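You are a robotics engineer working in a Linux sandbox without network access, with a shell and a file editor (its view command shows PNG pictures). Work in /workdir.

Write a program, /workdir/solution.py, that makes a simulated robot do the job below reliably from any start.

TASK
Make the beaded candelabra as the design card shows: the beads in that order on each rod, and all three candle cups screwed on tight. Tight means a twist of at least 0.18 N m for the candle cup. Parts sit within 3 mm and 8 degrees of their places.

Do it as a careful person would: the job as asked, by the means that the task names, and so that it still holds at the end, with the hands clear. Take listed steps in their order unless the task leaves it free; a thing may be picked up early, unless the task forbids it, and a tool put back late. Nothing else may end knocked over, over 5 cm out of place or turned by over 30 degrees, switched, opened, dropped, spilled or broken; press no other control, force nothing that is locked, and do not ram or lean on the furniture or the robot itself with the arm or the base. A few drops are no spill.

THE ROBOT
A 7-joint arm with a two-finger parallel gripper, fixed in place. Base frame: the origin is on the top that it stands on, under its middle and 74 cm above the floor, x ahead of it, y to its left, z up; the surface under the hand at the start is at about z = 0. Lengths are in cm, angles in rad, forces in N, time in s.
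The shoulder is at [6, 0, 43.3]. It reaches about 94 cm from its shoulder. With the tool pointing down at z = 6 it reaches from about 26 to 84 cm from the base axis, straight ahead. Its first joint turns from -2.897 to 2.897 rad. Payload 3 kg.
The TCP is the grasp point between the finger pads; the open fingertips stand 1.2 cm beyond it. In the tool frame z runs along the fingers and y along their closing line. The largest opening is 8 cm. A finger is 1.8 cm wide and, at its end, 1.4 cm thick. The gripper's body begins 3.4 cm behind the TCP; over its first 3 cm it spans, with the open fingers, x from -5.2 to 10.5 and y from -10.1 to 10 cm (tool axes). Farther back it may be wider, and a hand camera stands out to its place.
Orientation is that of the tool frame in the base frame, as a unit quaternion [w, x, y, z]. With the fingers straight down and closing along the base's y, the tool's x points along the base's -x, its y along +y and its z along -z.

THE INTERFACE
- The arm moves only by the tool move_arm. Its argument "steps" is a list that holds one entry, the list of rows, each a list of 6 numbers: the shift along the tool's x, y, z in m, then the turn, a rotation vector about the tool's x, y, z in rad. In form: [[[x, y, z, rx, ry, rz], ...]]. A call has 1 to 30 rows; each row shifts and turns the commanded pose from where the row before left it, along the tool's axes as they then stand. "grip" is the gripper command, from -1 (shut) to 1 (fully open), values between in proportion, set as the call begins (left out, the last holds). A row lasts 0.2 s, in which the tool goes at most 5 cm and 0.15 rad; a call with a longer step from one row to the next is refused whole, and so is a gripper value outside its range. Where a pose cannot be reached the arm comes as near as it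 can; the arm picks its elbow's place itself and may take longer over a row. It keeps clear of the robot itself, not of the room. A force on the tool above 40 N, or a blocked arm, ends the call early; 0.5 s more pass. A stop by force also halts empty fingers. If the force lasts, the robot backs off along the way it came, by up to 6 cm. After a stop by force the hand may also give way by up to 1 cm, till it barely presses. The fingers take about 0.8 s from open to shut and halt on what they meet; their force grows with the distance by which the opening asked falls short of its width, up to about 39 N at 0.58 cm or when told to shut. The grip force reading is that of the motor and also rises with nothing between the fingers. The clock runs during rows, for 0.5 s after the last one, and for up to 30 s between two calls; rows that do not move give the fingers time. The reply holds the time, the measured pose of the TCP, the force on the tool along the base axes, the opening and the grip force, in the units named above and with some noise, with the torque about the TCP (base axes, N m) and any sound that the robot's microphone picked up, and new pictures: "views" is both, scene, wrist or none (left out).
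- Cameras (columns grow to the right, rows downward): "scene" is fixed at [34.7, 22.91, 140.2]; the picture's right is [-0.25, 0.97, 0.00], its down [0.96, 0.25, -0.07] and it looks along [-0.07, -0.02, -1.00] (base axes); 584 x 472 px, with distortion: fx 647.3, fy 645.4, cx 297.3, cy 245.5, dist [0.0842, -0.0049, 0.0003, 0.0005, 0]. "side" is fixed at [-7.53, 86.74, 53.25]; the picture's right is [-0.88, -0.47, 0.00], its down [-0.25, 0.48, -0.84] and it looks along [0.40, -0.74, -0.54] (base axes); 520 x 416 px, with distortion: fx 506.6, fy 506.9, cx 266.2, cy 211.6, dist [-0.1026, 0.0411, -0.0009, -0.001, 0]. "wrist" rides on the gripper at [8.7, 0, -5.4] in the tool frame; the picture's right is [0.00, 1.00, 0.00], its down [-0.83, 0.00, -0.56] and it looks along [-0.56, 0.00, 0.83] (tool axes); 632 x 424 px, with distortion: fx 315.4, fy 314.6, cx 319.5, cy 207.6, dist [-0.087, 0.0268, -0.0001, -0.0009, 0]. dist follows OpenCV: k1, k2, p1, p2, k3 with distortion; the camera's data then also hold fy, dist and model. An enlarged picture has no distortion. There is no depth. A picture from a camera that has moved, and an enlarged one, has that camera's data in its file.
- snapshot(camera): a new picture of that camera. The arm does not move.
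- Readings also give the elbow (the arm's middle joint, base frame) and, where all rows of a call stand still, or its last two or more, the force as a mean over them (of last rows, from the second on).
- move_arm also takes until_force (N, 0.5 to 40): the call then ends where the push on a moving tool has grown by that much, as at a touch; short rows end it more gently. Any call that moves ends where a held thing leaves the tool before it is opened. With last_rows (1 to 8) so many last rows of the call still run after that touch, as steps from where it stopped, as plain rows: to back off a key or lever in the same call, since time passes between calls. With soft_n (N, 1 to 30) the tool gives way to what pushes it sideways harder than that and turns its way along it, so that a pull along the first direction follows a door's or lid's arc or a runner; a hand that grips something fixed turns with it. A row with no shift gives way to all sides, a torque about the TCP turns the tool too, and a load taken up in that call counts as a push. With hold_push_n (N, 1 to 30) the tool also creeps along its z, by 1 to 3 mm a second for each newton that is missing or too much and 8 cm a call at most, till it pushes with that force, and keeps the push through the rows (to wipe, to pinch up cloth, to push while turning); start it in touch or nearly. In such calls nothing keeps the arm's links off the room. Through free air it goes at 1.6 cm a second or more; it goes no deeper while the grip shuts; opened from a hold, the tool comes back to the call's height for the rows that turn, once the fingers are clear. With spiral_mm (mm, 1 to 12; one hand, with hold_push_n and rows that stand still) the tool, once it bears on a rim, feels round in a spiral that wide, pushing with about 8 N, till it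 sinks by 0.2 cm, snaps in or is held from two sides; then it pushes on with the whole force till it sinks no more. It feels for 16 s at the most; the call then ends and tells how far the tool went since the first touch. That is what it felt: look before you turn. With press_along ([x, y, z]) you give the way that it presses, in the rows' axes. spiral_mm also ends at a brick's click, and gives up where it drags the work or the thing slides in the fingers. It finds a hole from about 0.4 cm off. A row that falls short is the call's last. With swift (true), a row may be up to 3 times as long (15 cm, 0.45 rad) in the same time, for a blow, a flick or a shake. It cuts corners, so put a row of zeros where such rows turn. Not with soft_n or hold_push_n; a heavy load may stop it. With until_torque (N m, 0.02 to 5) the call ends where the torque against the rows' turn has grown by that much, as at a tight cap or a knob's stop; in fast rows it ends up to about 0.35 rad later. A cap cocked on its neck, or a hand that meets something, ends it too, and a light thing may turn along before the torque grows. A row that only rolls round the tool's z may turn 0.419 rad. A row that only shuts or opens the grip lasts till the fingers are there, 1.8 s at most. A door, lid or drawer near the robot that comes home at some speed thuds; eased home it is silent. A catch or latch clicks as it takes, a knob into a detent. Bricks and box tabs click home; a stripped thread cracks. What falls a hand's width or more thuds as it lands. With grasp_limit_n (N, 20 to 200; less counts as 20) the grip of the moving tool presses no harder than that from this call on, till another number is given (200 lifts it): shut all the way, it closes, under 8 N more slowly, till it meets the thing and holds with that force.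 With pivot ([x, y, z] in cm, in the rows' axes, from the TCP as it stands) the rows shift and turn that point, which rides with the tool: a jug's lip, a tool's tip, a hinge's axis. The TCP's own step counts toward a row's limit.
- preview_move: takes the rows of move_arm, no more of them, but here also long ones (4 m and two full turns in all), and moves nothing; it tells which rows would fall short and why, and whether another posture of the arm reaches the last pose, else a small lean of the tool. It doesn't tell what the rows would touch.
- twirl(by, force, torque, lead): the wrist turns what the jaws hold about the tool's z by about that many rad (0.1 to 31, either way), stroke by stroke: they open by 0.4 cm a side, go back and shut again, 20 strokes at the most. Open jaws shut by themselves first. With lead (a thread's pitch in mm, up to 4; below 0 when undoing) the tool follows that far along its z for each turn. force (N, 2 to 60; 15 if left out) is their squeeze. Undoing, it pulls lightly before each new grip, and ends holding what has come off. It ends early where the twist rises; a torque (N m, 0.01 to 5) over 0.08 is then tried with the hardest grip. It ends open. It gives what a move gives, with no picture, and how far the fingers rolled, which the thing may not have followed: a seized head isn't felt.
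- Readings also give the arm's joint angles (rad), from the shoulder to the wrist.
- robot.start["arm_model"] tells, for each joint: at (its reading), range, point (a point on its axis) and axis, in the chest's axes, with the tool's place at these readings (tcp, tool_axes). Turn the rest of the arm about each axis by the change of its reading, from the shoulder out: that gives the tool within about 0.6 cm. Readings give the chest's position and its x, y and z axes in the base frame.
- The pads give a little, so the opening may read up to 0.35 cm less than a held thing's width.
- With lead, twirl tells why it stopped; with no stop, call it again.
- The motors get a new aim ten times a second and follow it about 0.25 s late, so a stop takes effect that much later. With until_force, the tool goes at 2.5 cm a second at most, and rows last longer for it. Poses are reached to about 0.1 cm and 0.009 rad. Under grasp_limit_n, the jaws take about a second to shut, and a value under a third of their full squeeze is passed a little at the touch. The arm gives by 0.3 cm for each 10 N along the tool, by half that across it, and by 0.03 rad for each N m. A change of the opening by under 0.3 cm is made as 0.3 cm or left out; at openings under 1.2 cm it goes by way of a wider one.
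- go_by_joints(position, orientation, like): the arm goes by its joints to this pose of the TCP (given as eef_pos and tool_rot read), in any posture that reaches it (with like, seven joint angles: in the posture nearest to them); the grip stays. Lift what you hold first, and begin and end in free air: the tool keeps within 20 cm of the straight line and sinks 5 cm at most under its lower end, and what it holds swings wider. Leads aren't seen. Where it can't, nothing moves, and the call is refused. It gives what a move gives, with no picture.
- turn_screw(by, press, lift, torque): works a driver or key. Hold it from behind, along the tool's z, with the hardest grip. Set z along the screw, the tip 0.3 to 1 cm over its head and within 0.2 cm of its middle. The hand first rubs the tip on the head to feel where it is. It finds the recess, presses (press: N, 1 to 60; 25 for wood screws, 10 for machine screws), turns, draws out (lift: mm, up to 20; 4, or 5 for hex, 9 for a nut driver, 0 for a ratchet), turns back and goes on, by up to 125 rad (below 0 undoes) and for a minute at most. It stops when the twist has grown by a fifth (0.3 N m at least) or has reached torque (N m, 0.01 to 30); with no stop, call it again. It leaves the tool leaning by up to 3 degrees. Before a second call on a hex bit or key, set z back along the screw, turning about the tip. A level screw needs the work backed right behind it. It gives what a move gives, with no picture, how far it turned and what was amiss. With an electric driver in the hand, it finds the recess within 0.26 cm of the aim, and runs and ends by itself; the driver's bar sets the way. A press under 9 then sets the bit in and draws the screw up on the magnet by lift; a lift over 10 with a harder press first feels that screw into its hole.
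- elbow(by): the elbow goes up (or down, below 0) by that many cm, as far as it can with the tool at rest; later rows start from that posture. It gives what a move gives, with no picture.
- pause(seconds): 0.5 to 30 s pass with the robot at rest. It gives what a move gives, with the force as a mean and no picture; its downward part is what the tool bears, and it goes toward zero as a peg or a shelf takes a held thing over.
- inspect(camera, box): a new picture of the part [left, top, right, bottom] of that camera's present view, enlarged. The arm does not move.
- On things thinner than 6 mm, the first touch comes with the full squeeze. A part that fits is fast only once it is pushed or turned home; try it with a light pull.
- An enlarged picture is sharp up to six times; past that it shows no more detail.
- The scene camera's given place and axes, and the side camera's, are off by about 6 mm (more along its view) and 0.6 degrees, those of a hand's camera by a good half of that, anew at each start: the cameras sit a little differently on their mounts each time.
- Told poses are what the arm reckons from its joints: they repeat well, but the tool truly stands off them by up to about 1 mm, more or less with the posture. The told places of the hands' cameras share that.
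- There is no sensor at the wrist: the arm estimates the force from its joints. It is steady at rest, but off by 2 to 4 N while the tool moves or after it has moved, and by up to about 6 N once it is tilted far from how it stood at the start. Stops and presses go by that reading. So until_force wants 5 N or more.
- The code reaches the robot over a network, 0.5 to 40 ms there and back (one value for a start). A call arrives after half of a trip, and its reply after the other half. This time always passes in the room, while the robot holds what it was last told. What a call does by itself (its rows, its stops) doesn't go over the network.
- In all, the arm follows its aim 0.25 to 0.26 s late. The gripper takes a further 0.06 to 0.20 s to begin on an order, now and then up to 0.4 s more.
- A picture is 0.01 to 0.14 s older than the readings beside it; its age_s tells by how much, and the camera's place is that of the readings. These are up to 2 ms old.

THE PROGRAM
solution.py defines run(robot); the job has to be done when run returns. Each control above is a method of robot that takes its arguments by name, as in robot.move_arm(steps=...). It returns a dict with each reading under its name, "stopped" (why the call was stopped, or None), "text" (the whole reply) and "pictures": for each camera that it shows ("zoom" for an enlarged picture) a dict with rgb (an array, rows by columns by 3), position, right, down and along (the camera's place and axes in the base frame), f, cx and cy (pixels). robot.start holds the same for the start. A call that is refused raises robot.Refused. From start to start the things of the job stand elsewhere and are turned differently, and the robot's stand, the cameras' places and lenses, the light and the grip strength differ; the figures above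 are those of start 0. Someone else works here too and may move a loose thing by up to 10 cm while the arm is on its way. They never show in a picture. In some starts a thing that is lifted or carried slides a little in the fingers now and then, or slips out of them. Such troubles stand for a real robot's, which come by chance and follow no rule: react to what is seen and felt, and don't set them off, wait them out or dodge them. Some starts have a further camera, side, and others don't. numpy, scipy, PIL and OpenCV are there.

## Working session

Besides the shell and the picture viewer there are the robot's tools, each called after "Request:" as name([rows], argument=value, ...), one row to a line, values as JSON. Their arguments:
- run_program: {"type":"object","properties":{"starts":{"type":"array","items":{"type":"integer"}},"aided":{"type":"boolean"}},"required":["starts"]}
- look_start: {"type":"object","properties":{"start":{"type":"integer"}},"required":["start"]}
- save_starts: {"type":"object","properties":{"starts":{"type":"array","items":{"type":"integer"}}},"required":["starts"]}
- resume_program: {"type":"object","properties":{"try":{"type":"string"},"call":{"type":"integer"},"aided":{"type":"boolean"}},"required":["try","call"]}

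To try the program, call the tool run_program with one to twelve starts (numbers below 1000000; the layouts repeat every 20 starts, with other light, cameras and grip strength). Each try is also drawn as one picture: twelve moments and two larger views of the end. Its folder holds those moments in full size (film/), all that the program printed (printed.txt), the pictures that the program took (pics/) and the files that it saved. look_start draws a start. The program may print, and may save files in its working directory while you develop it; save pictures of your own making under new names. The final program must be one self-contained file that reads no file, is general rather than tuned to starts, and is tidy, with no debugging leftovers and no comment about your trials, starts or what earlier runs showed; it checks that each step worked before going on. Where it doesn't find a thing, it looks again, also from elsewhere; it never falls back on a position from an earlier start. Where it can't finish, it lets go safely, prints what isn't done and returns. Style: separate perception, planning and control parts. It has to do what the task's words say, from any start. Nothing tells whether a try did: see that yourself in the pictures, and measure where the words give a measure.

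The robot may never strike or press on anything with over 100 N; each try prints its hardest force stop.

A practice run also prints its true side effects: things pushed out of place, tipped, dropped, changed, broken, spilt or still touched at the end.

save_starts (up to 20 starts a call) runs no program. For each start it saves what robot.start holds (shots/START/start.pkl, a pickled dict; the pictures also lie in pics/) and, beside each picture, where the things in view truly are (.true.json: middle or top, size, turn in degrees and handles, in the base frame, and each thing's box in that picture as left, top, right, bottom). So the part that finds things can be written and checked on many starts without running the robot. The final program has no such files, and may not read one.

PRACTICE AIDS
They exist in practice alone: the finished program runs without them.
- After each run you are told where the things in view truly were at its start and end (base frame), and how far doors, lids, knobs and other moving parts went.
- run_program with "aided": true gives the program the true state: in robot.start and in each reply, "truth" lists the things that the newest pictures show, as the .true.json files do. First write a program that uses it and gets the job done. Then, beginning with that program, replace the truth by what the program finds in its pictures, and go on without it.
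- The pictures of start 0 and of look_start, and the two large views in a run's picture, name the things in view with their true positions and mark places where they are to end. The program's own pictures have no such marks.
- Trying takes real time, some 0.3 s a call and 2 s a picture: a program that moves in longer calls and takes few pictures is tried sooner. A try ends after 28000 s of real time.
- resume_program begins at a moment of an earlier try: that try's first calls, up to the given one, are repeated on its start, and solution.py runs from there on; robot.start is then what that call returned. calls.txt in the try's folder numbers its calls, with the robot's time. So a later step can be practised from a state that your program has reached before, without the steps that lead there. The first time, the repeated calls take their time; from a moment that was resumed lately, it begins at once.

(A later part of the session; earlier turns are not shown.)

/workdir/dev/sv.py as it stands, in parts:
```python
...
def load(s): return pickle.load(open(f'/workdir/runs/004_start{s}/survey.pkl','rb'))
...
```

```bash
cd /workdir; cat src/25_survey.py src/30_fit.py
```

```text
CELL = 0.25
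GRID_ORIGIN = np.array([-30.0, -75.0])
GRID = np.stack(np.meshgrid(np.arange(520), np.arange(620), indexing="ij"), -1) * CELL + GRID_ORIGIN


def cells(xy):
    """Points as (column, row) of the maps of the table."""
    return ((np.asarray(xy)[..., :2] - GRID_ORIGIN) / CELL)[..., ::-1]


def disc(radius):
    reach = int(radius / CELL + 1e-6)
    i, j = np.mgrid[-reach:reach + 1, -reach:reach + 1]
    return (np.hypot(i, j) * CELL <= radius + 1e-6).astype(np.uint8)


def clear_of_fingers(shape):
    """The part of a whole hand picture that the open fingers leave free."""
    mask = np.ones(shape[:2], np.uint8)
    left = np.array([[0, 424], [0, 365], [105, 315], [125, 275], [220, 275], [220, 390], [140, 424]])
    cv2.fillPoly(mask, [left, np.column_stack([640 - left[:, 0], left[:, 1]])], 0)
    return mask


def calibrate(pictures, palette):
    """The error of the hand camera's told pose, and the points in space that were matched.

    Matched rays have to meet, and those that end on wood have to meet on the table top.
    """
    views, features = [View(p) for p in pictures], []
    sift, matcher = cv2.SIFT_create(1500, contrastThreshold=0.015), cv2.BFMatcher()
    for view in views:
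        points, codes = sift.detectAndCompute(cv2.cvtColor(view.rgb, cv2.COLOR_RGB2GRAY),
                                              clear_of_fingers(view.rgb.shape))
        pixels = np.array([p.pt for p in points]).reshape(-1, 2)
        wood = sample(cv2.blur(palette.classes(view.rgb)["wood"], (5, 5)), pixels) > 0.8 if points else []
        features.append((view.local_rays(pixels) if points else [], codes, wood))
    pairs = [(i, j, features[i][0][m.queryIdx], features[j][0][m.trainIdx], features[i][2][m.queryIdx])
             for i in range(len(views)) for j in range(i)
             if min(len(features[i][0]), len(features[j][0])) > 10
             and np.linalg.norm(views[i].origin - views[j].origin) < 35
             for m, other in matcher.knnMatch(features[i][1], features[j][1], k=2)
             if m.distance < 0.7 * other.distance]
    origins, axes = np.array([v.origin for v in views]), np.array([v.axes for v in views])

    def meet(mount, first, second, ray_a, ray_b):
        places, frames = origins + axes @ mount[:3], axes @ turn(mount[3:])
        u = unit(np.einsum("nij,nj->ni", frames[first], ray_a))
        v = unit(np.einsum("nij,nj->ni", frames[second], ray_b))
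        baseline, normal = places[second] - places[first], np.cross(u, v)
        sine = np.linalg.norm(normal, axis=1) + 1e-9
        reach = np.sum(np.cross(baseline, v) * normal, 1) / sine ** 2
        return np.sum(baseline * normal, 1) / sine, places[first] + reach[:, None] * u, sine

    *matches, wood = map(np.array, zip(*pairs))
    miss, points, _ = meet(np.zeros(6), *matches)
    keep = (np.abs(miss) < 2.5) & (points[:, 2] > -3) & (points[:, 2] < 32)
    matches, wood = [m[keep] for m in matches], wood[keep]

    def errors(mount):
        miss, points, sine = meet(mount, *matches)
        return np.concatenate([miss, 0.7 * (points[:, 2] * sine)[wood], 0.1 * mount[:3], 5 * mount[3:]])

    mount = np.zeros(6)
    for tolerance in (0.3, 0.06):
        mount = least_squares(errors, mount, loss="cauchy", f_scale=tolerance, x_scale=[1] * 3 + [0.02] * 3).x
    miss, points, sine = meet(mount, *matches)
    return mount, points[(np.abs(miss) < 0.12) & (sine > 0.15)]


class Survey:
    """Whole hand pictures from several places, laid over each other on level planes."""

    def __init__(self, views, palette):
        self.views = views
        self.classes = [{k: (255 * c).astype(np.uint8) for k, c in palette.classes(v.rgb).items()} for v in views]
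        self.mask = clear_of_fingers(views[0].rgb.shape)

    def plane(self, view, height, stride=1):
        """Where the cells of a level plane fall in a picture, and whether they show in it."""
        coarse = GRID[::4, ::4] + (4 - stride) / 2 * CELL
        points = np.dstack([coarse, np.full(coarse.shape[:2], height)])
        ahead = view.depth(points) > 0.5 * np.linalg.norm(points - view.origin, axis=-1)
        pixels = np.where(ahead[..., None], view.project(points), -1e5).astype(np.float32)
        pixels = cv2.resize(pixels, None, fx=4 / stride, fy=4 / stride)
        return pixels, cv2.remap(self.mask, pixels, None, cv2.INTER_NEAREST)

    def mosaic(self, names, height):
        """For each colour its mean over the pictures, on the level plane of that height."""
        sums, count = {name: np.zeros(GRID.shape[:2], np.float32) for name in names}, 0.7
        for view, classes in zip(self.views, self.classes):
            pixels, shown = self.plane(view, height)
            weight = shown * (view.origin[2] ** 2 / (np.sum((GRID - view.origin[:2]) ** 2, -1)
                                                     + view.origin[2] ** 2)).astype(np.float32) ** 2
            count = count + 4 * weight
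            for name in names:
                sums[name] += cv2.remap(classes[name], pixels, None, cv2.INTER_LINEAR) * weight * (4 / 255)
        return {name: total / count for name, total in sums.items()}


def find_slabs(survey, size, top, count, taken=()):
    """Grey rectangles of a known size, by their inside against a band around them."""
    grey = survey.mosaic(["grey"], top)["grey"]
    small = cv2.resize(grey, None, fx=0.25, fy=0.25, interpolation=cv2.INTER_AREA)
    around = np.dstack(np.mgrid[-18:19, -18:19]).astype(float)
    yaws = np.arange(0, np.pi / 2 if size[0] == size[1] else np.pi, 0.06)
    scores = []
    for yaw in yaws:
        outside = Slab(np.zeros(2), yaw, size, top).outside(around)
        inner, band = outside < -0.3, (outside > 0.5) & (outside < 2.7)
        scores.append(cv2.filter2D(small, -1, (inner / inner.sum() - band / band.sum()).astype(np.float32)))
    best, turned, places, slabs = np.max(scores, 0), np.argmax(scores, 0), GRID[::4, ::4] + 1.5 * CELL, []
    for _ in range(count):
        for other in list(taken) + slabs:
            best[other.outside(places) < size[1] / 3] = -1
        at = np.unravel_index(np.argmax(best), best.shape)
        slabs.append(fit_slab(grey, Slab(places[at], yaws[turned[at]], size, top, best[at])))
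    return slabs


def fit_slab(grey, slab):
    """Moves a rectangle till its sides lie on the steps in the map."""
    t = np.linspace(-1, 1, 30)[:, None]
    half = np.array(slab.size) / 2
    sides = [(np.array(n), np.array(n[::-1])) for n in ((1, 0), (-1, 0), (0, 1), (0, -1))]
    edge = np.concatenate([n * half + t * s * (half - 1.8) for n, s in sides])
    normals = np.repeat([n for n, _ in sides], len(t), 0)
    pose, rng = np.append(slab.centre, slab.yaw), np.random.default_rng(0)
    for size in np.geomspace(0.7, 0.03, 14):
        trials = pose + rng.normal(0, size, (120, 3)) * [1, 1, 0.1]
        cos, sin = np.cos(trials[:, 2:]), np.sin(trials[:, 2:])
        inside, beyond = (sample(grey, cells(np.stack(
            [trials[:, :1] + cos * p[:, 0] - sin * p[:, 1], trials[:, 1:2] + sin * p[:, 0] + cos * p[:, 1]], -1)))
            for p in (edge + side * max(size, 0.3) * normals for side in (-1, 1)))
        pose = trials[np.argsort(-np.mean(inside - beyond, 1))[:8]].mean(0)
    return Slab(pose[:2], pose[2], slab.size, slab.top, slab.score)


def find_parts(survey, base, mats, card):
    """Round spots of a part's colour and size, best first. Weak ones may be something else."""
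    low = survey.mosaic(["gold", "purple"], 1.1)
    high = survey.mosaic(["blue", "teal", "green", "cup"], 1.8)
    raised = survey.mosaic(list(SHAPES), BASE_TOP + 1)
    on_base = base.outside(GRID) < -0.3
    barred = card.heights(GRID) > 0.3 if card else np.zeros(GRID.shape[:2], bool)
    for place in ROD_PLACES:
        barred |= np.linalg.norm(GRID - base.centre - place * base.along, axis=-1) < 1.8
    parts = []
    for kind, colour in {**low, **high}.items():
        shape = SHAPES[kind]
        radius = max(r for r, _ in shape.outline)
        ring = disc(radius + 1.3).astype(np.float32)
        spot = np.pad(disc(radius - 0.2), (len(ring) - len(disc(radius - 0.2))) // 2).astype(np.float32)
        ring -= np.pad(disc(radius + 0.55), (len(ring) - len(disc(radius + 0.55))) // 2)
        kernel = spot / spot.sum() - 1.6 * ring / ring.sum()
        score = np.where(on_base, cv2.filter2D(raised[kind], -1, kernel), cv2.filter2D(colour, -1, kernel))
        score[barred] = 0
        for at in zip(*np.nonzero((score > 0.13) & (score == cv2.dilate(score, disc(radius * 1.3))))):
            floor = max([s.top for s in [base, *mats] if s.outside(GRID[at]) < 0], default=0.0)
            parts.append(Part(kind, np.append(GRID[at], floor + shape.below), float(score[at])))
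    parts.sort(key=lambda p: -p.score)
    return [p for i, p in enumerate(parts) if not any(
        p.kind in ("gold", "cup") and q.kind in ("gold", "cup") and np.linalg.norm((p.centre - q.centre)[:2]) < 2
        for q in parts[:i])]


@dataclass
class Card:
    """The leaning design card: a point of its foot, its level axes, its slope and its extent."""
    foot: np.ndarray
    back: np.ndarray
    slope: float
    sides: tuple
    top: float

    def covers(self, xy):
        d = xy - self.foot
        sideways, depth = d @ [-self.back[1], self.back[0]], d @ self.back
        return (sideways > self.sides[0]) & (sideways < self.sides[1]) & (depth > -3) & (depth * self.slope < self.top)

    def heights(self, xy):
        return np.where(self.covers(xy), np.maximum((xy - self.foot) @ self.back * self.slope, 0), 0)


def find_card(points):
    """The sloping plane that holds most of the matched points above the parts."""
    points, rng, best = points[points[:, 2] > 3.5], np.random.default_rng(0), np.zeros(0, bool)
    for _ in range(300 if len(points) > 40 else 0):
        a, b, c = points[rng.choice(len(points), 3, replace=False)]
        normal = unit(np.cross(b - a, c - a))
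        near = np.abs((points - a) @ normal) < 0.3
        if 0.2 < abs(normal[2]) < 0.85 and near.sum() > best.sum():
            best = near
    if best.sum() < 40:
        return None
    points = points[best]
    middle = points.mean(0)
    normal = np.linalg.svd(points - middle, full_matrices=False)[2][2]
    back = unit(-normal[:2] * np.sign(normal[2]))
    slope = np.linalg.norm(normal[:2]) / abs(normal[2])
    sideways = (points - middle)[:, :2] @ [-back[1], back[0]]
    return Card(middle[:2] - back * middle[2] / slope, back, slope,
                tuple(np.percentile(sideways, [1, 99]) + [-4, 4]), np.percentile(points[:, 2], 99) + 2)


def map_clutter(survey, slabs, parts, card):
    """Heights of all that is neither table, slab nor part, carved out by the rays that reach those."""
    known = np.zeros(GRID.shape[:2], np.uint8)
    for slab in slabs:
        known[slab.outside(GRID) < 0.3] = 1
    grounds = []
    for view, classes in zip(survey.views, survey.classes):
        ground = (np.maximum(classes["wood"], classes["gold"]) > 127).astype(np.uint8)
        for slab in slabs:
            sideways = np.array([-slab.along[1], slab.along[0]])
            corners = np.array([[*(slab.centre + a * slab.along * slab.size[0] + b * sideways * slab.size[1]), z]
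                                for a in np.linspace(-0.5, 0.5, 5) for b in np.linspace(-0.5, 0.5, 5)
                                for z in (0, slab.top)])
            corners = corners[view.depth(corners) > 0.5 * np.linalg.norm(corners - view.origin, axis=1)]
            if len(corners):
                cv2.fillConvexPoly(ground, cv2.convexHull(np.rint(view.project(corners)).astype(np.int32)), 1)
        for part in parts:
            if view.depth(part.centre) > 10:
                cv2.circle(ground, tuple(int(v) for v in view.project(part.centre)),
                           int(1.25 * SHAPES[part.kind].radius * view.focal[0] / view.depth(part.centre)), 1, -1)
        grounds.append(cv2.morphologyEx(ground, cv2.MORPH_OPEN, np.ones((5, 5), np.uint8)))

    def solid(height):
        free = shown = 0
        for view, ground in zip(survey.views, grounds):
            pixels, inside = survey.plane(view, height, 2)
            free, shown = free + inside * cv2.remap(ground, pixels, None, cv2.INTER_NEAREST), shown + inside
        return (free < np.where(shown > 8, 2, 1)), shown

    footprint = cv2.morphologyEx(solid(0.3)[0].astype(np.uint8), cv2.MORPH_OPEN, np.ones((3, 3), np.uint8))
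    near = cv2.dilate(footprint, disc(1.0)) > 0
    heights, standing = np.where(footprint, 1.0, 0.0).astype(np.float32), footprint > 0
    for level in np.arange(1.0, 27.0):
        filled, shown = solid(level)
        standing = filled & near & (cv2.dilate(standing.astype(np.uint8), np.ones((3, 3), np.uint8)) > 0) \
            & (standing | (shown > 2) & (level < 13))
        heights[standing] = level + 1
    heights = cv2.resize(heights, None, fx=2, fy=2, interpolation=cv2.INTER_NEAREST)
    if card:
        heights = np.where(card.covers(GRID), np.minimum(heights, card.heights(GRID + 0.3 * card.back)), heights)
    return np.where(known, 0, heights).astype(np.float32)


class Evidence:
    """The edges and the colour of a part in one enlarged picture."""

    def __init__(self, view, colour, near):
        self.view = view
        self.scale = view.focal[0] / view.depth(near)
        log = cv2.GaussianBlur(np.log(view.rgb.astype(np.float32) + 6), (0, 0), 1.3)
        dx, dy = (cv2.Sobel(log, -1, *order) / 8 for order in ((1, 0), (0, 1)))
        a, b = np.sum(dx * dx - dy * dy, -1), np.sum(2 * dx * dy, -1)
        energy = np.hypot(a, b) + 1e-12
        strength, way = np.sqrt(energy), np.arctan2(b, a) / 2
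        grid = np.dstack(np.meshgrid(np.arange(a.shape[1]), np.arange(a.shape[0])))
        step = np.dstack([np.cos(way), np.sin(way)])
        crest = (strength >= sample(strength, grid + step)) & (strength > sample(strength, grid - step))
        weight = crest * energy / (energy + (3 * np.median(strength) + 0.003) ** 2)
        self.edges = np.dstack([weight * a / energy, weight * b / energy]).astype(np.float32)
        self.colour = colour.astype(np.float32)
        self.levels = {}

    def level(self, blur):
        """Edge directions and colour, smoothed over `blur` cm."""
        if blur not in self.levels:
            sigma = max(blur * self.scale, 1.0)
            edges = cv2.GaussianBlur(self.edges, (0, 0), sigma) * sigma * 2.4
            edges /= np.maximum(np.linalg.norm(edges, axis=-1, keepdims=True), 1)
            self.levels[blur] = edges, cv2.GaussianBlur(self.colour, (0, 0), sigma)
        return self.levels[blur]

    def contours(self, shape, centres, axes, count):
        """Pixels, normals and weights of the outline (first `count` points) and of the rings."""
        eye = self.view.origin - centres
        reach = np.linalg.norm(eye, axis=-1, keepdims=True)
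        sight, axis = (eye / reach)[:, None], axes[:, None]
        phase = (np.arange(count) + 0.5) * 2 * np.pi / count
        cos, sin = np.cos(phase)[:, None], np.sin(phase)[:, None]
        first = unit(np.cross(self.view.axes[:, 1], sight))
        outward = cos * first + sin * np.cross(sight, first)
        normal = unit(outward + sight * shape.radius / reach[:, None])
        lean = np.sum(normal * axis, -1, keepdims=True)
        profile = np.array(shape.outline)
        table = np.linspace(-1, 1, 201)
        touch = profile[np.argmax(np.sqrt(1 - table ** 2)[:, None] * profile[:, 0]
                                  + table[:, None] * profile[:, 1], 1)]
        touch = touch[np.rint(lean[..., 0] * 100 + 100).astype(int)]
        points = [centres[:, None] + touch[..., :1] * unit(normal - lean * axis) + touch[..., 1:] * axis]
        tangents = [np.cross(sight, outward)]
        weights = [np.full(lean.shape[:2], 1.0 / count)]
        first, second = across(axis)
        radial = cos[::2] * first + sin[::2] * second
        for radius, height, facing, weight in shape.rings:
            middle = centres[:, None] + height * axis
            seen = facing * np.sum(unit(self.view.origin - middle) * axis, -1)
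            points.append(middle + radius * radial)
            tangents.append(np.cross(axis, radial))
            weights.append(np.repeat(ramp(seen, 0.1, 0.3) * weight * 2 / count, radial.shape[1], 1))
        points, tangents = np.concatenate(points, 1), np.concatenate(tangents, 1)
        pixels = self.view.project(points)
        along = unit(self.view.project(points + 0.01 * tangents) - pixels)
        normals = np.stack([along[..., 1], -along[..., 0]], -1)
        normals[:, :count] *= np.sign(np.sum(
            normals[:, :count] * (pixels[:, :count] - pixels[:, :count].mean(1, keepdims=True)), -1))[..., None]
        return pixels.astype(np.float32), normals.astype(np.float32), np.concatenate(weights, 1)

    def match(self, pixels, normals, weights, count, blur):
        edges, colour = self.level(blur)
        nx, ny = normals[..., 0], normals[..., 1]
        found = sample(edges, pixels)
        score = np.sum(weights * (found[..., 0] * (nx * nx - ny * ny) + found[..., 1] * 2 * nx * ny - 0.15), -1)
        rim, step = pixels[..., :count, :], normals[..., :count, :] * np.float32((0.05 + blur) * self.scale)
        return score + 0.6 * np.mean(sample(colour, rim - step) - sample(colour, rim + step), -1)

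    def score(self, shape, centres, axes, blur, count=64):
        return self.match(*self.contours(shape, centres, axes, count), count, blur)

    def search(self, shape, centre, axes, span, count=32, blur=0.08):
        """For each axis the best score over sideways shifts, and the ray to the part's middle."""
        pixels, normals, weights = self.contours(shape, np.tile(centre, (len(axes), 1)), axes, count)
        steps = np.arange(-span, span + 0.01, 0.1) * self.scale
        shifts = np.dstack(np.meshgrid(steps, steps)).reshape(-1, 2).astype(np.float32)
        scores = np.array([self.match(pixels + s, normals, weights, count, blur) for s in shifts])
        return scores.max(0), self.view.rays(self.view.project(centre) + shifts[scores.argmax(0)])


def refine_pose(shape, evidence, centre, axis, stages, rng):
    """Climbs the match of the contours by ever closer random trials."""
    pose = np.concatenate([centre, axis])
    sights = [unit(e.view.origin - centre) for e in evidence]
    spread = np.linalg.cholesky(np.linalg.inv(sum(np.eye(3) - 0.9 * np.outer(s, s) for s in sights) / len(sights)))
    for blur, rounds in stages:
        for size in np.geomspace(1.0, 0.3, rounds) * blur:
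            trials = pose + np.hstack([rng.normal(0, 0.6 * size, (90, 3)) @ spread.T, rng.normal(0, size, (90, 3))])
            trials[0] = pose
            scores = np.mean([e.score(shape, trials[:, :3], unit(trials[:, 3:]), blur) for e in evidence], 0)
            pose = trials[np.argsort(-scores)[:6]].mean(0)
            pose[3:] = unit(pose[3:])
    return scores.max(), pose[:3], pose[3:]


def fit_pose(kind, evidence, guess, axes, span):
    """The middle and the axis of a part, its match, and the match of the best other axis."""
    shape, rng = SHAPES[kind], np.random.default_rng(0)
    scores, rays = zip(*(e.search(shape, guess, axes, span) for e in evidence))
    scores, found = np.mean(scores, 0), []
    while len(found) < 4 and scores.max() > -1:
        best = np.argmax(scores)
        normal, target = 0.02 * np.eye(3), 0.02 * guess
        for e, ray in zip(evidence, rays):
            sideways = np.eye(3) - np.outer(ray[best], ray[best])
            normal, target = normal + sideways, target + sideways @ e.view.origin
        found.append(refine_pose(shape, evidence, np.linalg.solve(normal, target), axes[best],
                                 ((0.08, 4), (0.035, 4)), rng))
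        scores[axis_gap(kind, axes, axes[best]) < 0.35] = -1
    found.sort(key=lambda f: -f[0])
    score, centre, axis = found[0]
    rival = max([f[0] for f in found if axis_gap(kind, f[2], axis) > 0.3], default=0.0)
    _, centre, axis = refine_pose(shape, evidence, centre, axis, ((0.035, 3), (0.015, 6)), rng)
    return centre, axis, score, rival


def axis_gap(kind, a, b):
    """The angle between two axes; a bead is the same either way up."""
    angle = angle_between(a, b)
    return angle if kind == "cup" else np.minimum(angle, np.pi - angle)
```

```bash
cd /workdir; cat dev/kin.py dev/S.py dev/t3.py dev/lib0.py dev/lib1.py dev/mk.sh tmp/truth.py; nproc; free -g
```

```text
import numpy as np
from scipy.spatial.transform import Rotation as Rot
SH=np.array([6.,0,43.28]); UP,FO,EO,WO,TL=31.6,38.4,8.25,8.8,20.7
LO=np.array([-2.862,-1.728,-2.862,0.105,-2.862,-0.576,-3.648]); HI=np.array([2.862,1.728,2.862,3.037,2.862,3.124,2.077])
def ry(a): c,s=np.cos(a),np.sin(a); return np.array([[c,0,s],[0,1,0],[-s,0,c]])
def rz(a): c,s=np.cos(a),np.sin(a); return np.array([[c,-s,0],[s,c,0],[0,0,1]])
def fk(q):
    R3=rz(q[0])@ry(q[1])@rz(q[2]); E=SH+R3@[EO,0,UP]
    R4=R3@ry(q[3]); W=E+R4@[-EO,0,FO]
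    R5=R4@rz(q[4]); R6=R5@ry(q[5]); P=W+R6@[-WO,0,TL]
    return P,R6@rz(q[6]),E,W,R5
def ik(p,R,n=72):
    q7=np.linspace(LO[6],HI[6],n)
    x6=np.cos(q7)[:,None]*R[:,0]-np.sin(q7)[:,None]*R[:,1]; z6=R[:,2]; y6=np.cross(z6,x6)
    W=p-TL*z6+WO*x6-SH; d=np.linalg.norm(W,axis=1)
    a,b=np.hypot(UP,EO),np.hypot(FO,EO)
    with np.errstate(invalid='ignore'):
        q4=np.arccos((d*d-a*a-b*b)/(2*a*b))+np.arctan2(EO,UP)+np.arctan2(EO,FO)
        wx=EO*np.cos(q4)-UP*np.sin(q4)-EO; wz=EO*np.sin(q4)+UP*np.cos(q4)+FO
        A,B=W@z6,-(W*x6).sum(1); out=[]
        for sg in (1,-1):
            q6=np.arctan2(B,A)+sg*np.arccos(wz/np.hypot(A,B)); q6=(q6+1.8)%(2*np.pi)-1.8
            z5=np.cos(q6)[:,None]*z6-np.sin(q6)[:,None]*x6; x5=np.cross(y6,z5)
            x4=(W-wz[:,None]*z5)/wx[:,None]; y4=np.cross(z5,x4)
            q5=np.arctan2((x5*y4).sum(1),(x5*x4).sum(1))
            z3=np.cos(q4)[:,None]*z5-np.sin(q4)[:,None]*x4
            for s2 in (1,-1):
                q1=np.arctan2(s2*z3[:,1],s2*z3[:,0]); q2=s2*np.arccos(z3[:,2])
                y2=np.stack([-np.sin(q1),np.cos(q1),0*q1],1); x2=np.cross(y2,z3)
                q3=np.arctan2(-(y4*x2).sum(1),(y4*y2).sum(1))
                out.append(np.stack([q1,q2,q3,q4,q5,q6,q7],1))
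        Q=np.concatenate(out); return Q[((Q>LO)&(Q<HI)).all(1)]
if __name__=='__main__':
    np.set_printoptions(precision=3,suppress=True,linewidth=150)
    for q in ([1.21021,-0.22201,0.03159,2.63388,0.01082,0.72972,1.23168],[-0.264,0.312,0.983,2.67,2.389,-0.387,-2.135],[0.024,-0.71,1.049,3.032,0.942,0.766,0.436]):
        P,R,E,W,_=fk(q); print(P,Rot.from_matrix(R).as_quat(),E)
        Q=ik(P,R); print(len(Q),max(np.linalg.norm(fk(x)[0]-P) for x in Q),Q[np.argmin(np.abs(Q-q).sum(1))])
    from lib0 import down
    for p in ([22.5,-1.5,12.5],[24,-3,1],[25.2,14.7,18],[21.8,-10.7,1.4]):
        Q=ik(np.array(p),down(1.0),36); print(p); print(Q[np.abs(Q[:,2])<1.7])
import glob,pickle,time,sys,os
for _f in sorted(glob.glob('/workdir/src/*.py')): exec(compile(open(_f).read(),_f,'exec'))
np.set_printoptions(precision=3,suppress=True,linewidth=170)
def draw(e,shape,c,a):
    im=e.view.rgb[:,:,::-1].copy(); p,n,w=e.contours(shape,c[None],a[None],64)
    for (x,y),k in zip(p[0],w[0]):
        if k>0.002: cv2.circle(im,(int(x*16),int(y*16)),20,(0,0,255),-1,cv2.LINE_AA,4)
    return im
def mont(ims,nc,sc=1,out='/workdir/tmp/a.png'):
    ims=[cv2.resize(i,None,fx=sc,fy=sc,interpolation=cv2.INTER_AREA) for i in ims]
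    H=max(i.shape[0] for i in ims); W=max(i.shape[1] for i in ims); M=np.zeros(((len(ims)+nc-1)//nc*H,nc*W,3),np.uint8)
    for k,i in enumerate(ims): M[k//nc*H:k//nc*H+i.shape[0],k%nc*W:k%nc*W+i.shape[1]]=i if i.ndim==3 else i[...,None]
    cv2.imwrite(out,M)
def L(f): return pickle.load(open(f,'rb'))
from S import *
sys.path.insert(0,'../tmp'); from truth import truth
from collections import Counter
NM={'gold':'spacer bead','purple':'disc bead','blue':'barrel bead','teal':'round bead','green':'round bead'}
def show_map(H,parts,slabs):
    im=cv2.applyColorMap((np.clip(H/27,0,1)**.7*255).astype(np.uint8),cv2.COLORMAP_VIRIDIS)
    for s in slabs: im[abs(s.outside(GRID))<.15]=255
    for p in parts: cv2.circle(im,tuple(int(v) for v in cells(p.centre)),5,(0,0,255) if p.score>.35 else (255,255,255),1)
    return im
if __name__=='__main__':
  ims=[]
  for s in [0,2,4,8,13,15,17,6]:
    P=[v for v in L(f'../runs/004_start{s}/survey.pkl') if v['cam']=='wrist']; t=time.time()
    pal=Palette([p['rgb'] for p in P]); m,pts=calibrate(P,pal); t1=time.time()
    sv=Survey([View(p,m) for p in P],pal); mats=find_slabs(sv,MAT_SIZE,MAT_TOP,2); base,=find_slabs(sv,BASE_SIZE,BASE_TOP,1,mats)
    card=find_card(pts); parts=find_parts(sv,base,mats,card); t2=time.time(); H=map_clutter(sv,[base]+mats,[p for p in parts if p.score>.35],card)
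    T=truth(s); tb=[t for t in T if 'base' in t['name']]
    print(s,'base',base.centre,round(np.degrees(base.yaw),1),round(base.score,2),(tb[0]['centre'][:2],tb[0]['yaw']%180) if tb else '','mats',[round(float(x.score),2) for x in mats],'card',round(card.slope,2),np.array(card.sides).round(),round(card.top),'t',np.round([t1-t,t2-t1,time.time()-t2],1))
    def err(p):
        d=[np.linalg.norm(np.array(t['centre'][:2])-p.centre[:2]) for t in T if t['name']==NM.get(p.kind)]
        return '' if not d or min(d)<.5 else '(%.1f)'%min(d)
    print('   ',' | '.join(k+' '+' '.join('%.2f%s'%(p.score,err(p)) for p in parts if p.kind==k) for k in SHAPES))
    ims.append(show_map(H,parts,[base]+mats))
  mont(ims,4,.78)
import numpy as np, cv2, pickle, time
from scipy.spatial.transform import Rotation as Rot
def q2R(q): return Rot.from_quat([q[1],q[2],q[3],q[0]]).as_matrix()
def R2q(R):
    q=Rot.from_matrix(R).as_quat(); return [q[3],q[0],q[1],q[2]]
def down(yaw,pitch=0.0):
    R0=np.diag([-1.,1,-1])
    return Rot.from_euler('z',yaw).as_matrix()@R0@Rot.from_euler('y',pitch).as_matrix()
class A:
    def __init__(s,robot):
        s.r=robot; s.last=robot.start; s.log=[]
    @property
    def p(s): return np.array(s.last['eef_pos'])
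    @property
    def R(s): return q2R(s.last['tool_rot'])
    def go(s,p,R=None,step=4.5,**kw):
        p=np.array(p,float); R=s.R if R is None else R
        p0,R0=s.p,s.R
        rv=Rot.from_matrix(R0.T@R).as_rotvec()
        n=int(max(1,np.ceil(np.linalg.norm(p-p0)/step),np.ceil(np.linalg.norm(rv)/0.14)))
        rows=[];Rc=R0
        for i in range(n):
            rows.append(list(Rc.T@(p-p0)/n/100)+list(rv/n)); Rc=Rc@Rot.from_rotvec(rv/n).as_matrix()
        rows=[[float(x) for x in r] for r in rows]
        for i in range(0,n,30):
            s.last=s.r.move_arm(steps=[rows[i:i+30]],**kw)
        print('go',p.round(2),'->',s.last['eef_pos'],'rot err',np.round(Rot.from_matrix(R.T@s.R).as_rotvec(),4),s.last['stopped'],s.last['ft_force'],s.last['joint angles'],s.last['clock'])
        return s.last
    def snap(s,name,cam='wrist',box=None):
        t=time.time()
        r=s.r.snapshot(camera=cam) if box is None else s.r.inspect(camera=cam,box=[float(b) for b in box])
        pic=list(r['pictures'].values())[0]
        cv2.imwrite(name+'.png',pic['rgb'][:,:,::-1])
        d=dict(pic); d['eef_pos']=s.last['eef_pos']; d['tool_rot']=s.last['tool_rot']; d['gap']=s.last['finger_gap']; d['truth']=r.get('truth')
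        pickle.dump(d,open(name+'.pkl','wb'))
        pass
        return pic
def proj(pic,P):
    d=np.array(P)-pic['position']; x=d@pic['right']/(d@pic['along']); y=d@pic['down']/(d@pic['along'])
    k=pic.get('dist',np.zeros(5)); r2=x*x+y*y; g=1+k[0]*r2+k[1]*r2*r2
    return np.array([pic['cx']+pic['f']*x*g,pic['cy']+pic.get('fy',pic['f'])*y*g])
def view_pose(target,yaw,pitch,dist):
    R=down(yaw,pitch); al=R@np.array([-0.56,0,0.83]); cam=np.array(target)-al*dist
    return cam-R@np.array([8.7,0,-5.4]),R
def settle(a,n=2,**kw): a.last=a.r.move_arm(steps=[[[0]*6]*n],**kw); return a.last
def joints(a,p,R):
    Q=ik(np.array(p,float),R,360); q=Q[np.argmin(np.abs(Q[:,2])+np.abs(Q[:,4]))]
    a.last=a.r.go_by_joints(position=[float(x) for x in p],orientation=[float(x) for x in R2q(R)],like=[float(x) for x in q])
def fine(a,p,R):
    for i in range(4):
        a.go(p,R)
        if np.linalg.norm(a.p-p)<0.05: break
def show(a,tag):
    l=a.last; print('##',tag,l['eef_pos'],'F',l['ft_force'],'M',l['moment'],'gap',l['finger_gap'],l['gripper_force'],l['stopped'],[t for t in l['text'].split('\n') if not t.startswith(('clock','eef_pos','tool_rot','ft_force','moment','finger_gap','gripper_force','joint','elbow','chest'))])
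def zoomat(a,name,P,half=55,cam='wrist'):
    if cam=='wrist':
        R=a.R; pic=dict(position=a.p+R@[8.6,0.15,-5.4],right=R[:,1],down=R@[-.828,0,-.561],along=R@[-.561,0,.828],f=315.4,cx=319.5,cy=207.6,dist=[-.087,.0268])
    else: pic=a.r.snapshot(camera=cam)['pictures'][cam]
    u=proj(pic,P); return a.snap(name,cam,box=[u[0]-half*1.3,u[1]-half,u[0]+half*1.3,min(u[1]+half,423)])
#!/bin/bash
# builds an experiment from the dev helpers and the body given on stdin
cd /workdir; cat dev/lib0.py > solution.py; grep -v "^import\|^from" dev/kin.py | sed '/__main__/,$d' >> solution.py; cat dev/lib1.py >> solution.py; cat >> solution.py
import json,glob
def truth(s):
    T={}
    for f in glob.glob(f'/workdir/shots/{s}/pics/*.true.json'):
        for t in json.load(open(f))['things']:
            T[(t['name'],tuple(t['centre']) if 'centre' in t else str(t))]=t
    return list(T.values())
if __name__=='__main__':
  for s in range(20):
    T=truth(s)
    from collections import Counter
    print(s,dict(Counter(t['name'] for t in T)))
    for t in T:
        if 'bead' not in t['name'] or (t['tilt']>1 and t['tilt']<179): print('    ',{k:v for k,v in t.items() if k!='box'})
2
               total        used        free      shared  buff/cache   available
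Mem:               3           0           3           0           0           3
Swap:              0           0           0
```

View /workdir/start0/pics/000_scene.png

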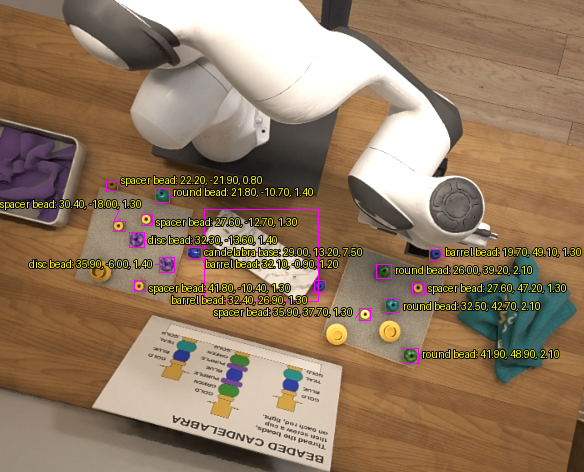

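View /workdir/start0/pics/000_side.png

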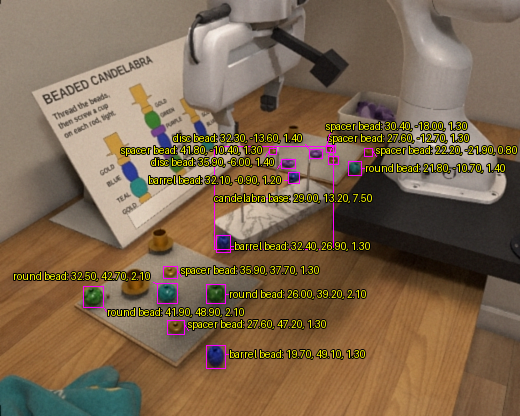

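```bash
cd /workdir; python3 tmp/truth.py | head -120; ls runs; cat solution.py | sed -n '/^def run/,$p'; cat dev/t1.py
```

```text
0 {'candelabra base': 1, 'spacer bead': 6, 'round bead': 4, 'barrel bead': 3, 'disc bead': 2}
     {'name': 'candelabra base', 'centre': [29.0, 13.2, 7.5], 'size': [25.0, 8.4, 15.1], 'yaw': -109.0, 'tilt': 0, 'foot_top_z': [0.0, 15.1]}
     {'name': 'round bead', 'centre': [21.8, -10.7, 1.4], 'size': [3.0, 3.0, 2.5], 'yaw': -78.0, 'tilt': 15, 'foot_top_z': [-0.2, 3.1]}
     {'name': 'barrel bead', 'centre': [32.1, -0.9, 1.2], 'size': [2.4, 2.4, 2.6], 'yaw': -167.0, 'tilt': 85, 'foot_top_z': [-0.6, 3.0]}
     {'name': 'spacer bead', 'centre': [22.2, -21.9, 0.8], 'size': [2.3, 2.3, 0.9], 'yaw': -139.0, 'tilt': 22, 'foot_top_z': [-0.2, 1.8]}
1 {'candelabra base': 1, 'spacer bead': 6, 'round bead': 4, 'barrel bead': 3, 'disc bead': 2}
     {'name': 'candelabra base', 'centre': [36.7, 14.6, 7.5], 'size': [25.0, 8.4, 15.1], 'yaw': -89.0, 'tilt': 0, 'foot_top_z': [0.0, 15.1]}
     {'name': 'barrel bead', 'centre': [33.8, -3.0, 1.2], 'size': [2.4, 2.4, 2.6], 'yaw': -168.0, 'tilt': 95, 'foot_top_z': [-0.4, 2.8]}
     {'name': 'spacer bead', 'centre': [22.9, -9.1, 0.9], 'size': [2.3, 2.3, 0.9], 'yaw': 0.0, 'tilt': 38, 'foot_top_z': [-0.1, 2.0]}
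2 {'candelabra base': 1, 'spacer bead': 6, 'round bead': 4, 'barrel bead': 3, 'disc bead': 2}
     {'name': 'candelabra base', 'centre': [30.8, -3.6, 7.5], 'size': [25.0, 8.4, 15.1], 'yaw': -14.0, 'tilt': 0, 'foot_top_z': [0.0, 15.1]}
3 {'candelabra base': 1, 'spacer bead': 6, 'round bead': 4, 'barrel bead': 3, 'disc bead': 2}
     {'name': 'candelabra base', 'centre': [37.9, 2.2, 7.5], 'size': [25.0, 8.4, 15.1], 'yaw': 86.0, 'tilt': 0, 'foot_top_z': [0.0, 15.1]}
     {'name': 'spacer bead', 'centre': [22.1, -35.9, 0.9], 'size': [2.3, 2.3, 0.9], 'yaw': 169.0, 'tilt': 36, 'foot_top_z': [-0.3, 2.1]}
4 {'candelabra base': 1, 'spacer bead': 6, 'round bead': 4, 'barrel bead': 3, 'disc bead': 2}
     {'name': 'candelabra base', 'centre': [35.6, 13.0, 7.5], 'size': [25.0, 8.4, 15.1], 'yaw': -93.0, 'tilt': 0, 'foot_top_z': [0.0, 15.1]}
     {'name': 'round bead', 'centre': [22.3, -25.5, 1.4], 'size': [3.0, 3.0, 2.5], 'yaw': -75.0, 'tilt': 9, 'foot_top_z': [-0.2, 2.9]}
     {'name': 'spacer bead', 'centre': [22.0, -12.0, 0.7], 'size': [2.3, 2.3, 0.9], 'yaw': 171.0, 'tilt': 19, 'foot_top_z': [-0.1, 1.6]}
     {'name': 'round bead', 'centre': [21.4, 55.4, 1.5], 'size': [3.0, 3.0, 2.5], 'yaw': -64.0, 'tilt': 127, 'foot_top_z': [-0.9, 3.9]}
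     {'name': 'disc bead', 'centre': [34.2, -3.2, 1.1], 'size': [3.2, 3.2, 1.1], 'yaw': 15.0, 'tilt': 27, 'foot_top_z': [-0.3, 2.5]}
5 {'candelabra base': 1, 'spacer bead': 6, 'round bead': 4, 'barrel bead': 3, 'disc bead': 2}
     {'name': 'candelabra base', 'centre': [34.5, 14.1, 7.5], 'size': [25.0, 8.4, 15.1], 'yaw': -114.0, 'tilt': 0, 'foot_top_z': [0.0, 15.1]}
6 {'candelabra base': 1, 'spacer bead': 6, 'round bead': 4, 'barrel bead': 3, 'disc bead': 2}
     {'name': 'candelabra base', 'centre': [37.5, 11.5, 7.5], 'size': [25.0, 8.4, 15.1], 'yaw': -89.0, 'tilt': 0, 'foot_top_z': [0.0, 15.1]}
     {'name': 'round bead', 'centre': [30.5, -27.3, 1.5], 'size': [3.0, 3.0, 2.5], 'yaw': -7.0, 'tilt': 90, 'foot_top_z': [-0.4, 3.3]}
     {'name': 'spacer bead', 'centre': [38.3, -25.1, 0.8], 'size': [2.3, 2.3, 0.9], 'yaw': 133.0, 'tilt': 25, 'foot_top_z': [-0.3, 1.9]}
7 {'candelabra base': 1, 'spacer bead': 6, 'round bead': 4, 'barrel bead': 3, 'disc bead': 2}
     {'name': 'candelabra base', 'centre': [33.7, 16.3, 7.5], 'size': [25.0, 8.4, 15.1], 'yaw': -167.0, 'tilt': 0, 'foot_top_z': [0.0, 15.1]}
     {'name': 'round bead', 'centre': [28.0, -27.5, 1.5], 'size': [3.0, 3.0, 2.5], 'yaw': 10.0, 'tilt': 139, 'foot_top_z': [-0.7, 3.6]}
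8 {'candelabra base': 1, 'spacer bead': 6, 'round bead': 4, 'barrel bead': 3, 'disc bead': 2}
     {'name': 'candelabra base', 'centre': [40.8, 1.8, 7.5], 'size': [25.0, 8.4, 15.1], 'yaw': -142.0, 'tilt': 0, 'foot_top_z': [0.0, 15.1]}
     {'name': 'barrel bead', 'centre': [35.9, 28.6, 1.2], 'size': [2.4, 2.4, 2.6], 'yaw': 135.0, 'tilt': 85, 'foot_top_z': [-0.4, 2.8]}
     {'name': 'spacer bead', 'centre': [25.6, 11.5, 0.9], 'size': [2.3, 2.3, 0.9], 'yaw': -5.0, 'tilt': 31, 'foot_top_z': [-0.3, 2.1]}
9 {'candelabra base': 1, 'spacer bead': 6, 'round bead': 4, 'barrel bead': 3, 'disc bead': 2}
     {'name': 'candelabra base', 'centre': [33.3, 14.6, 7.5], 'size': [25.0, 8.4, 15.1], 'yaw': 165.0, 'tilt': 0, 'foot_top_z': [0.0, 15.1]}
10 {'candelabra base': 1, 'spacer bead': 6, 'round bead': 4, 'barrel bead': 3, 'disc bead': 2}
     {'name': 'candelabra base', 'centre': [37.6, 3.8, 7.5], 'size': [25.0, 8.4, 15.1], 'yaw': 94.0, 'tilt': 0, 'foot_top_z': [0.0, 15.1]}
     {'name': 'spacer bead', 'centre': [34.5, 19.6, 0.7], 'size': [2.3, 2.3, 0.9], 'yaw': -14.0, 'tilt': 21, 'foot_top_z': [-0.2, 1.7]}
11 {'candelabra base': 1, 'spacer bead': 6, 'round bead': 4, 'barrel bead': 3, 'disc bead': 2}
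     {'name': 'candelabra base', 'centre': [36.4, 13.2, 7.5], 'size': [25.0, 8.4, 15.1], 'yaw': 90.0, 'tilt': 0, 'foot_top_z': [0.0, 15.1]}
     {'name': 'disc bead', 'centre': [35.4, -3.3, 1.1], 'size': [3.2, 3.2, 1.1], 'yaw': 71.0, 'tilt': 29, 'foot_top_z': [-0.3, 2.5]}
12 {'candelabra base': 1, 'spacer bead': 6, 'round bead': 4, 'barrel bead': 3, 'disc bead': 2}
     {'name': 'candelabra base', 'centre': [27.3, 20.0, 7.5], 'size': [25.0, 8.4, 15.1], 'yaw': 140.0, 'tilt': 0, 'foot_top_z': [0.0, 15.1]}
13 {'candelabra base': 1, 'spacer bead': 6, 'round bead': 4, 'barrel bead': 3, 'disc bead': 2}
     {'name': 'candelabra base', 'centre': [33.5, 13.5, 7.5], 'size': [25.0, 8.4, 15.1], 'yaw': -90.0, 'tilt': 0, 'foot_top_z': [0.0, 15.1]}
     {'name': 'spacer bead', 'centre': [27.9, 30.1, 0.9], 'size': [2.3, 2.3, 0.9], 'yaw': -69.0, 'tilt': 34, 'foot_top_z': [-0.3, 2.1]}
     {'name': 'round bead', 'centre': [45.2, 49.5, 1.4], 'size': [3.0, 3.0, 2.5], 'yaw': 50.0, 'tilt': 13, 'foot_top_z': [-0.3, 3.1]}
     {'name': 'disc bead', 'centre': [24.2, -3.0, 0.9], 'size': [3.2, 3.2, 1.1], 'yaw': -1.0, 'tilt': 13, 'foot_top_z': [-0.1, 1.8]}
14 {'candelabra base': 1, 'spacer bead': 6, 'round bead': 4, 'barrel bead': 3, 'disc bead': 2}
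     {'name': 'candelabra base', 'centre': [29.7, 17.1, 7.5], 'size': [25.0, 8.4, 15.1], 'yaw': -47.0, 'tilt': 0, 'foot_top_z': [0.0, 15.1]}
     {'name': 'spacer bead', 'centre': [22.5, -22.7, 0.9], 'size': [2.3, 2.3, 0.9], 'yaw': 122.0, 'tilt': 29, 'foot_top_z': [-0.3, 2.0]}
     {'name': 'disc bead', 'centre': [26.8, -3.4, 1.2], 'size': [3.2, 3.2, 1.1], 'yaw': 139.0, 'tilt': 33, 'foot_top_z': [-0.5, 2.9]}
15 {'candelabra base': 1, 'spacer bead': 6, 'round bead': 4, 'barrel bead': 3, 'disc bead': 2}
     {'name': 'candelabra base', 'centre': [25.2, 14.7, 7.5], 'size': [25.0, 8.4, 15.1], 'yaw': 108.0, 'tilt': 0, 'foot_top_z': [0.0, 15.1]}
     {'name': 'round bead', 'centre': [22.7, 34.2, 1.5], 'size': [3.0, 3.0, 2.5], 'yaw': 36.0, 'tilt': 68, 'foot_top_z': [-0.9, 3.9]}
     {'name': 'barrel bead', 'centre': [-1.4, 30.0, 1.2], 'size': [2.4, 2.4, 2.6], 'yaw': -154.0, 'tilt': 95, 'foot_top_z': [-0.6, 3.0]}
     {'name': 'round bead', 'centre': [20.3, 47.9, 1.5], 'size': [3.0, 3.0, 2.5], 'yaw': -60.0, 'tilt': 139, 'foot_top_z': [-0.7, 3.6]}
16 {'candelabra base': 1, 'spacer bead': 6, 'round bead': 4, 'barrel bead': 3, 'disc bead': 2}
     {'name': 'candelabra base', 'centre': [32.6, 13.0, 7.5], 'size': [25.0, 8.4, 15.1], 'yaw': -84.0, 'tilt': 0, 'foot_top_z': [0.0, 15.1]}
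     {'name': 'spacer bead', 'centre': [26.6, 30.1, 0.9], 'size': [2.3, 2.3, 0.9], 'yaw': 71.0, 'tilt': 38, 'foot_top_z': [-0.3, 2.1]}
     {'name': 'round bead', 'centre': [51.4, -12.9, 1.5], 'size': [3.0, 3.0, 2.5], 'yaw': 54.0, 'tilt': 53, 'foot_top_z': [-0.7, 3.7]}
     {'name': 'spacer bead', 'centre': [33.2, -24.8, 0.9], 'size': [2.3, 2.3, 0.9], 'yaw': 141.0, 'tilt': 36, 'foot_top_z': [-0.4, 2.2]}
     {'name': 'round bead', 'centre': [25.6, 56.8, 1.5], 'size': [3.0, 3.0, 2.5], 'yaw': -49.0, 'tilt': 128, 'foot_top_z': [-1.0, 3.9]}
17 {}
18 {'candelabra base': 1, 'spacer bead': 6, 'round bead': 4, 'barrel bead': 3, 'disc bead': 2}
     {'name': 'candelabra base', 'centre': [40.5, 1.2, 7.5], 'size': [25.0, 8.4, 15.1], 'yaw': -36.0, 'tilt': 0, 'foot_top_z': [0.0, 15.1]}
19 {'candelabra base': 1, 'spacer bead': 6, 'round bead': 4, 'barrel bead': 3, 'disc bead': 2}
     {'name': 'candelabra base', 'centre': [36.4, 3.7, 7.5], 'size': [25.0, 8.4, 15.1], 'yaw': -90.0, 'tilt': 0, 'foot_top_z': [0.0, 15.1]}
     {'name': 'round bead', 'centre': [23.0, 42.8, 1.3], 'size': [3.0, 3.0, 2.5], 'yaw': 2.0, 'tilt': 6, 'foot_top_z': [-0.1, 2.8]}
     {'name': 'disc bead', 'centre': [42.7, -12.3, 0.9], 'size': [3.2, 3.2, 1.1], 'yaw': -157.0, 'tilt': 15, 'foot_top_z': [-0.2, 1.9]}
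     {'name': 'disc bead', 'centre': [33.5, -13.0, 1.0], 'size': [3.2, 3.2, 1.1], 'yaw': 30.0, 'tilt': 23, 'foot_top_z': [-0.3, 2.4]}
002_start0
003_start0
004_start0
004_start13
004_start15
004_start17
004_start2
004_start4
004_start6
004_start8
005_start4
006_start4
007_start4
008_start4
def run(robot):
    a=A(robot); settle(a)
    def roll(d,n,tag):
        out=[]
        for i in range(n):
            a.last=robot.move_arm(steps=[[[0,0,0,0,0,d],[0]*6,[0]*6]]); out.append((round(a.last['joint angles'][6],2),a.last['moment'][2]))
            if 'sound' in a.last['text'] or 'crack' in a.last['text'] or a.last['stopped']: show(a,'!!')
        print('@@',tag,' '.join('%g:%g'%o for o in out))
    roll(.05,4,'free+'); roll(-.05,4,'free-')
    settle(a,1,grip=-1,grasp_limit_n=200); show(a,'shut')
    roll(-.03,10,'undo'); roll(.03,22,'tighten'); roll(.1,10,'more')
    settle(a,1,grip=0.5); a.go(a.p+[0,0,12]); 
    for k,yaw in enumerate([-62,28,118,208]):
        joints(a,[18,48,24],down(np.radians(yaw+34))); settle(a); a.snap('hand%d'%k,'side',box=[0,0,400,320])
from S import *
x=L('mounts.pkl')[4]['x']; R='../runs/005_start4/'
pal=Palette([v['rgb'] for v in L('../runs/004_start4/survey.pkl') if v['cam']=='wrist'])
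ims=[]
for names,kind,dz in [(['cup0','cup1'],'cup',0),(['s_hand'],'gold',.85),(['s_over'],'gold',.85),(['t_hand'],'teal',.05),(['t_down'],'teal',.05),(['b_hand'],'blue',0),(['b_down'],'blue',0)]:
    P=[L(R+n+'.pkl') for n in names]; g=np.array([39.2,46.5,3.1]) if kind=='cup' else np.array(P[0]['eef_pos'])-[0,0,dz]
    t=time.time(); E=[Evidence(View(p,x),pal.classes(p['rgb'])[kind],g) for p in P]
    ax=spread_directions(500); c,a,s,r=fit_pose(kind,E,g,ax[:250],0.5)
    print(names,c-g,a,round(s,2),round(r,2),round(time.time()-t,1))
    ims+=[draw(e,SHAPES[kind],c,a) for e in E]
ims+=[(np.linalg.norm(E[0].edges,axis=-1)*255).astype(np.uint8)]
mont(ims,3)
```

```bash
cd /workdir; ls runs/005_start4 runs/006_start4 runs/007_start4 | grep -v pkl | tr '\n' ' '; head -c 1500 runs/004_start0/calls.txt; python3 - <<'E'
import pickle,numpy as np
for s in range(0,20,3):
    d=pickle.load(open(f'/workdir/shots/{s}/start.pkl','rb'))
    print(s,d['chest position'],d['eef_pos'],np.round(d['joint angles'],2), list(d['pictures']))
print(d['arm_model'])
print(d.keys())
E
```

```text
runs/005_start4: b_down.png b_hand.png b_over.png b_side.png calls.txt cup0.png cup1.png end.png film film.png pics printed.txt s_down.png s_hand.png s_over.png s_side.png solution.py t_down.png t_hand.png t_over.png t_side.png u_down.png u_hand.png u_over.png u_side.png  runs/006_start4: c_hand.png c_over.png calls.txt film film.png pics printed.txt solution.py  runs/007_start4: c_down.png c_side0.png c_side1.png c_tw0.png c_tw1.png c_tw2.png calls.txt film film.png pics printed.txt solution.py 1 4.9 s go_by_joints
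2 5.8 s move_arm
3 5.8 s snapshot
4 6.9 s go_by_joints
5 7.8 s move_arm
6 7.8 s snapshot
7 9.0 s go_by_joints
8 9.9 s move_arm
9 10.0 s snapshot
10 11.1 s go_by_joints
11 12.0 s move_arm
12 12.0 s snapshot
13 13.2 s go_by_joints
14 14.1 s move_arm
15 14.1 s snapshot
16 15.2 s go_by_joints
17 16.1 s move_arm
18 16.2 s snapshot
19 17.3 s go_by_joints
20 18.2 s move_arm
21 18.2 s snapshot
22 19.4 s go_by_joints
23 20.3 s move_arm
24 20.3 s snapshot
25 21.4 s go_by_joints
26 22.4 s move_arm
27 22.4 s snapshot
28 23.5 s go_by_joints
29 24.4 s move_arm
30 24.4 s snapshot
31 25.6 s go_by_joints
32 26.5 s move_arm
33 26.5 s snapshot
34 27.7 s go_by_joints
35 28.6 s move_arm
36 28.6 s snapshot
37 29.7 s go_by_joints
38 30.6 s move_arm
39 30.6 s snapshot
40 30.6 s snapshot
41 35.6 s go_by_joints
42 36.5 s move_arm
43 36.5 s snapshot
44 37.8 s go_by_joints
45 38.7 s move_arm
46 38.7 s snapshot
47 40.0 s go_by_joints
48 40.9 s move_arm
49 40.9 s snapshot
50 42.2 s go_by_joints
51 43.1 s move_arm
52 43.1 s snapshot
53 44.4 s go_by_joints
54 45.4 s move_arm
55 45.4 s snapshot
56 46.7 s go_by_joints
57 47.6 s move_arm
58 47.6 s snapshot
59 48.9 s go_by_joints
60 49.8 s move_arm
61 49.8 s snapshot
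62 51.1 s go_by_joints
63 52.0 s move_arm
64 52.0 s snapshot
65 53.3 s go_by_joints
66 54.2 s move_arm
67 54.2 s snapshot
68 55.5 s go_by_joints
69 56.4 s move_arm
70 56.5 s snapshot
71 56.5 s snapshot
0 [-0.01, 0.0, 43.28] [19.47, 39.41, 32.13] [ 1.21 -0.22  0.03  2.63  0.01  0.73  1.23] ['scene', 'wrist', 'side']
3 [0.0, -0.01, 43.3] [27.57, 39.87, 33.25] [ 1.   -0.14  0.07  2.51  0.01  0.77  1.06] ['scene', 'wrist', 'side']
6 [0.0, -0.01, 43.3] [30.9, 38.06, 24.77] [ 0.99  0.06  0.    2.55 -0.    0.53  0.99] ['scene', 'wrist', 'side']
9 [0.01, -0.0, 43.31] [54.26, 10.3, 29.04] [ 0.2   0.05  0.01  2.41 -0.    0.68  0.21] ['scene', 'wrist', 'side']
12 [-0.0, -0.0, 43.29] [17.74, 45.21, 27.02] [1.31 0.03 0.   2.5  0.   0.61 1.32] ['scene', 'wrist', 'side']
15 [0.01, -0.0, 43.3] [49.04, 14.19, 35.0] [ 0.26 -0.17  0.05  2.49  0.01  0.82  0.31] ['scene', 'wrist', 'side']
18 [-0.02, 0.01, 43.32] [42.48, 31.19, 25.23] [ 0.68  0.11  0.02  2.47 -0.    0.57  0.71] ['scene', 'wrist', 'side']
{'at': [0.6833, 0.10681, 0.02391, 2.46632, -0.00506, 0.56933, 0.7107], 'range': [[-2.86234, 2.86234], [-1.72788, 1.72788], [-2.86234, 2.86234], [0.10472, 3.03687], [-2.86234, 2.86234], [-0.57596, 3.12414], [-3.64774, 2.07694]], 'point': [[6.0, 0.0, 0.0], [6.0, 0.0, 0.0], [8.61, 2.13, 31.42], [14.85, 7.46, 30.55], [35.81, 25.46, 2.63], [35.81, 25.46, 2.63], [42.47, 31.2, -8.08]], 'axis': [[0.0, 0.0, 1.0], [-0.6314, 0.7755, 0.0], [0.0826, 0.0673, 0.9943], [-0.6496, 0.7603, 0.0025], [0.408, 0.3514, -0.8426], [-0.6528, 0.7575, -0.0002], [-0.0004, -0.0006, -1.0]], 'slides': [False, False, False, False, False, False, False], 'tcp': [42.46, 31.19, -18.08], 'tool_axes': [[-1.0, -0.0006, 0.0004], [-0.0006, 1.0, -0.0006], [-0.0004, -0.0006, -1.0]]}
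dict_keys(['stopped', 'text', 'clock', 'eef_pos', 'tool_rot', 'ft_force', 'moment', 'finger_gap', 'gripper_force', 'joint angles', 'elbow', 'chest position', 'chest axes', 'pictures', 'arm_model'])
```

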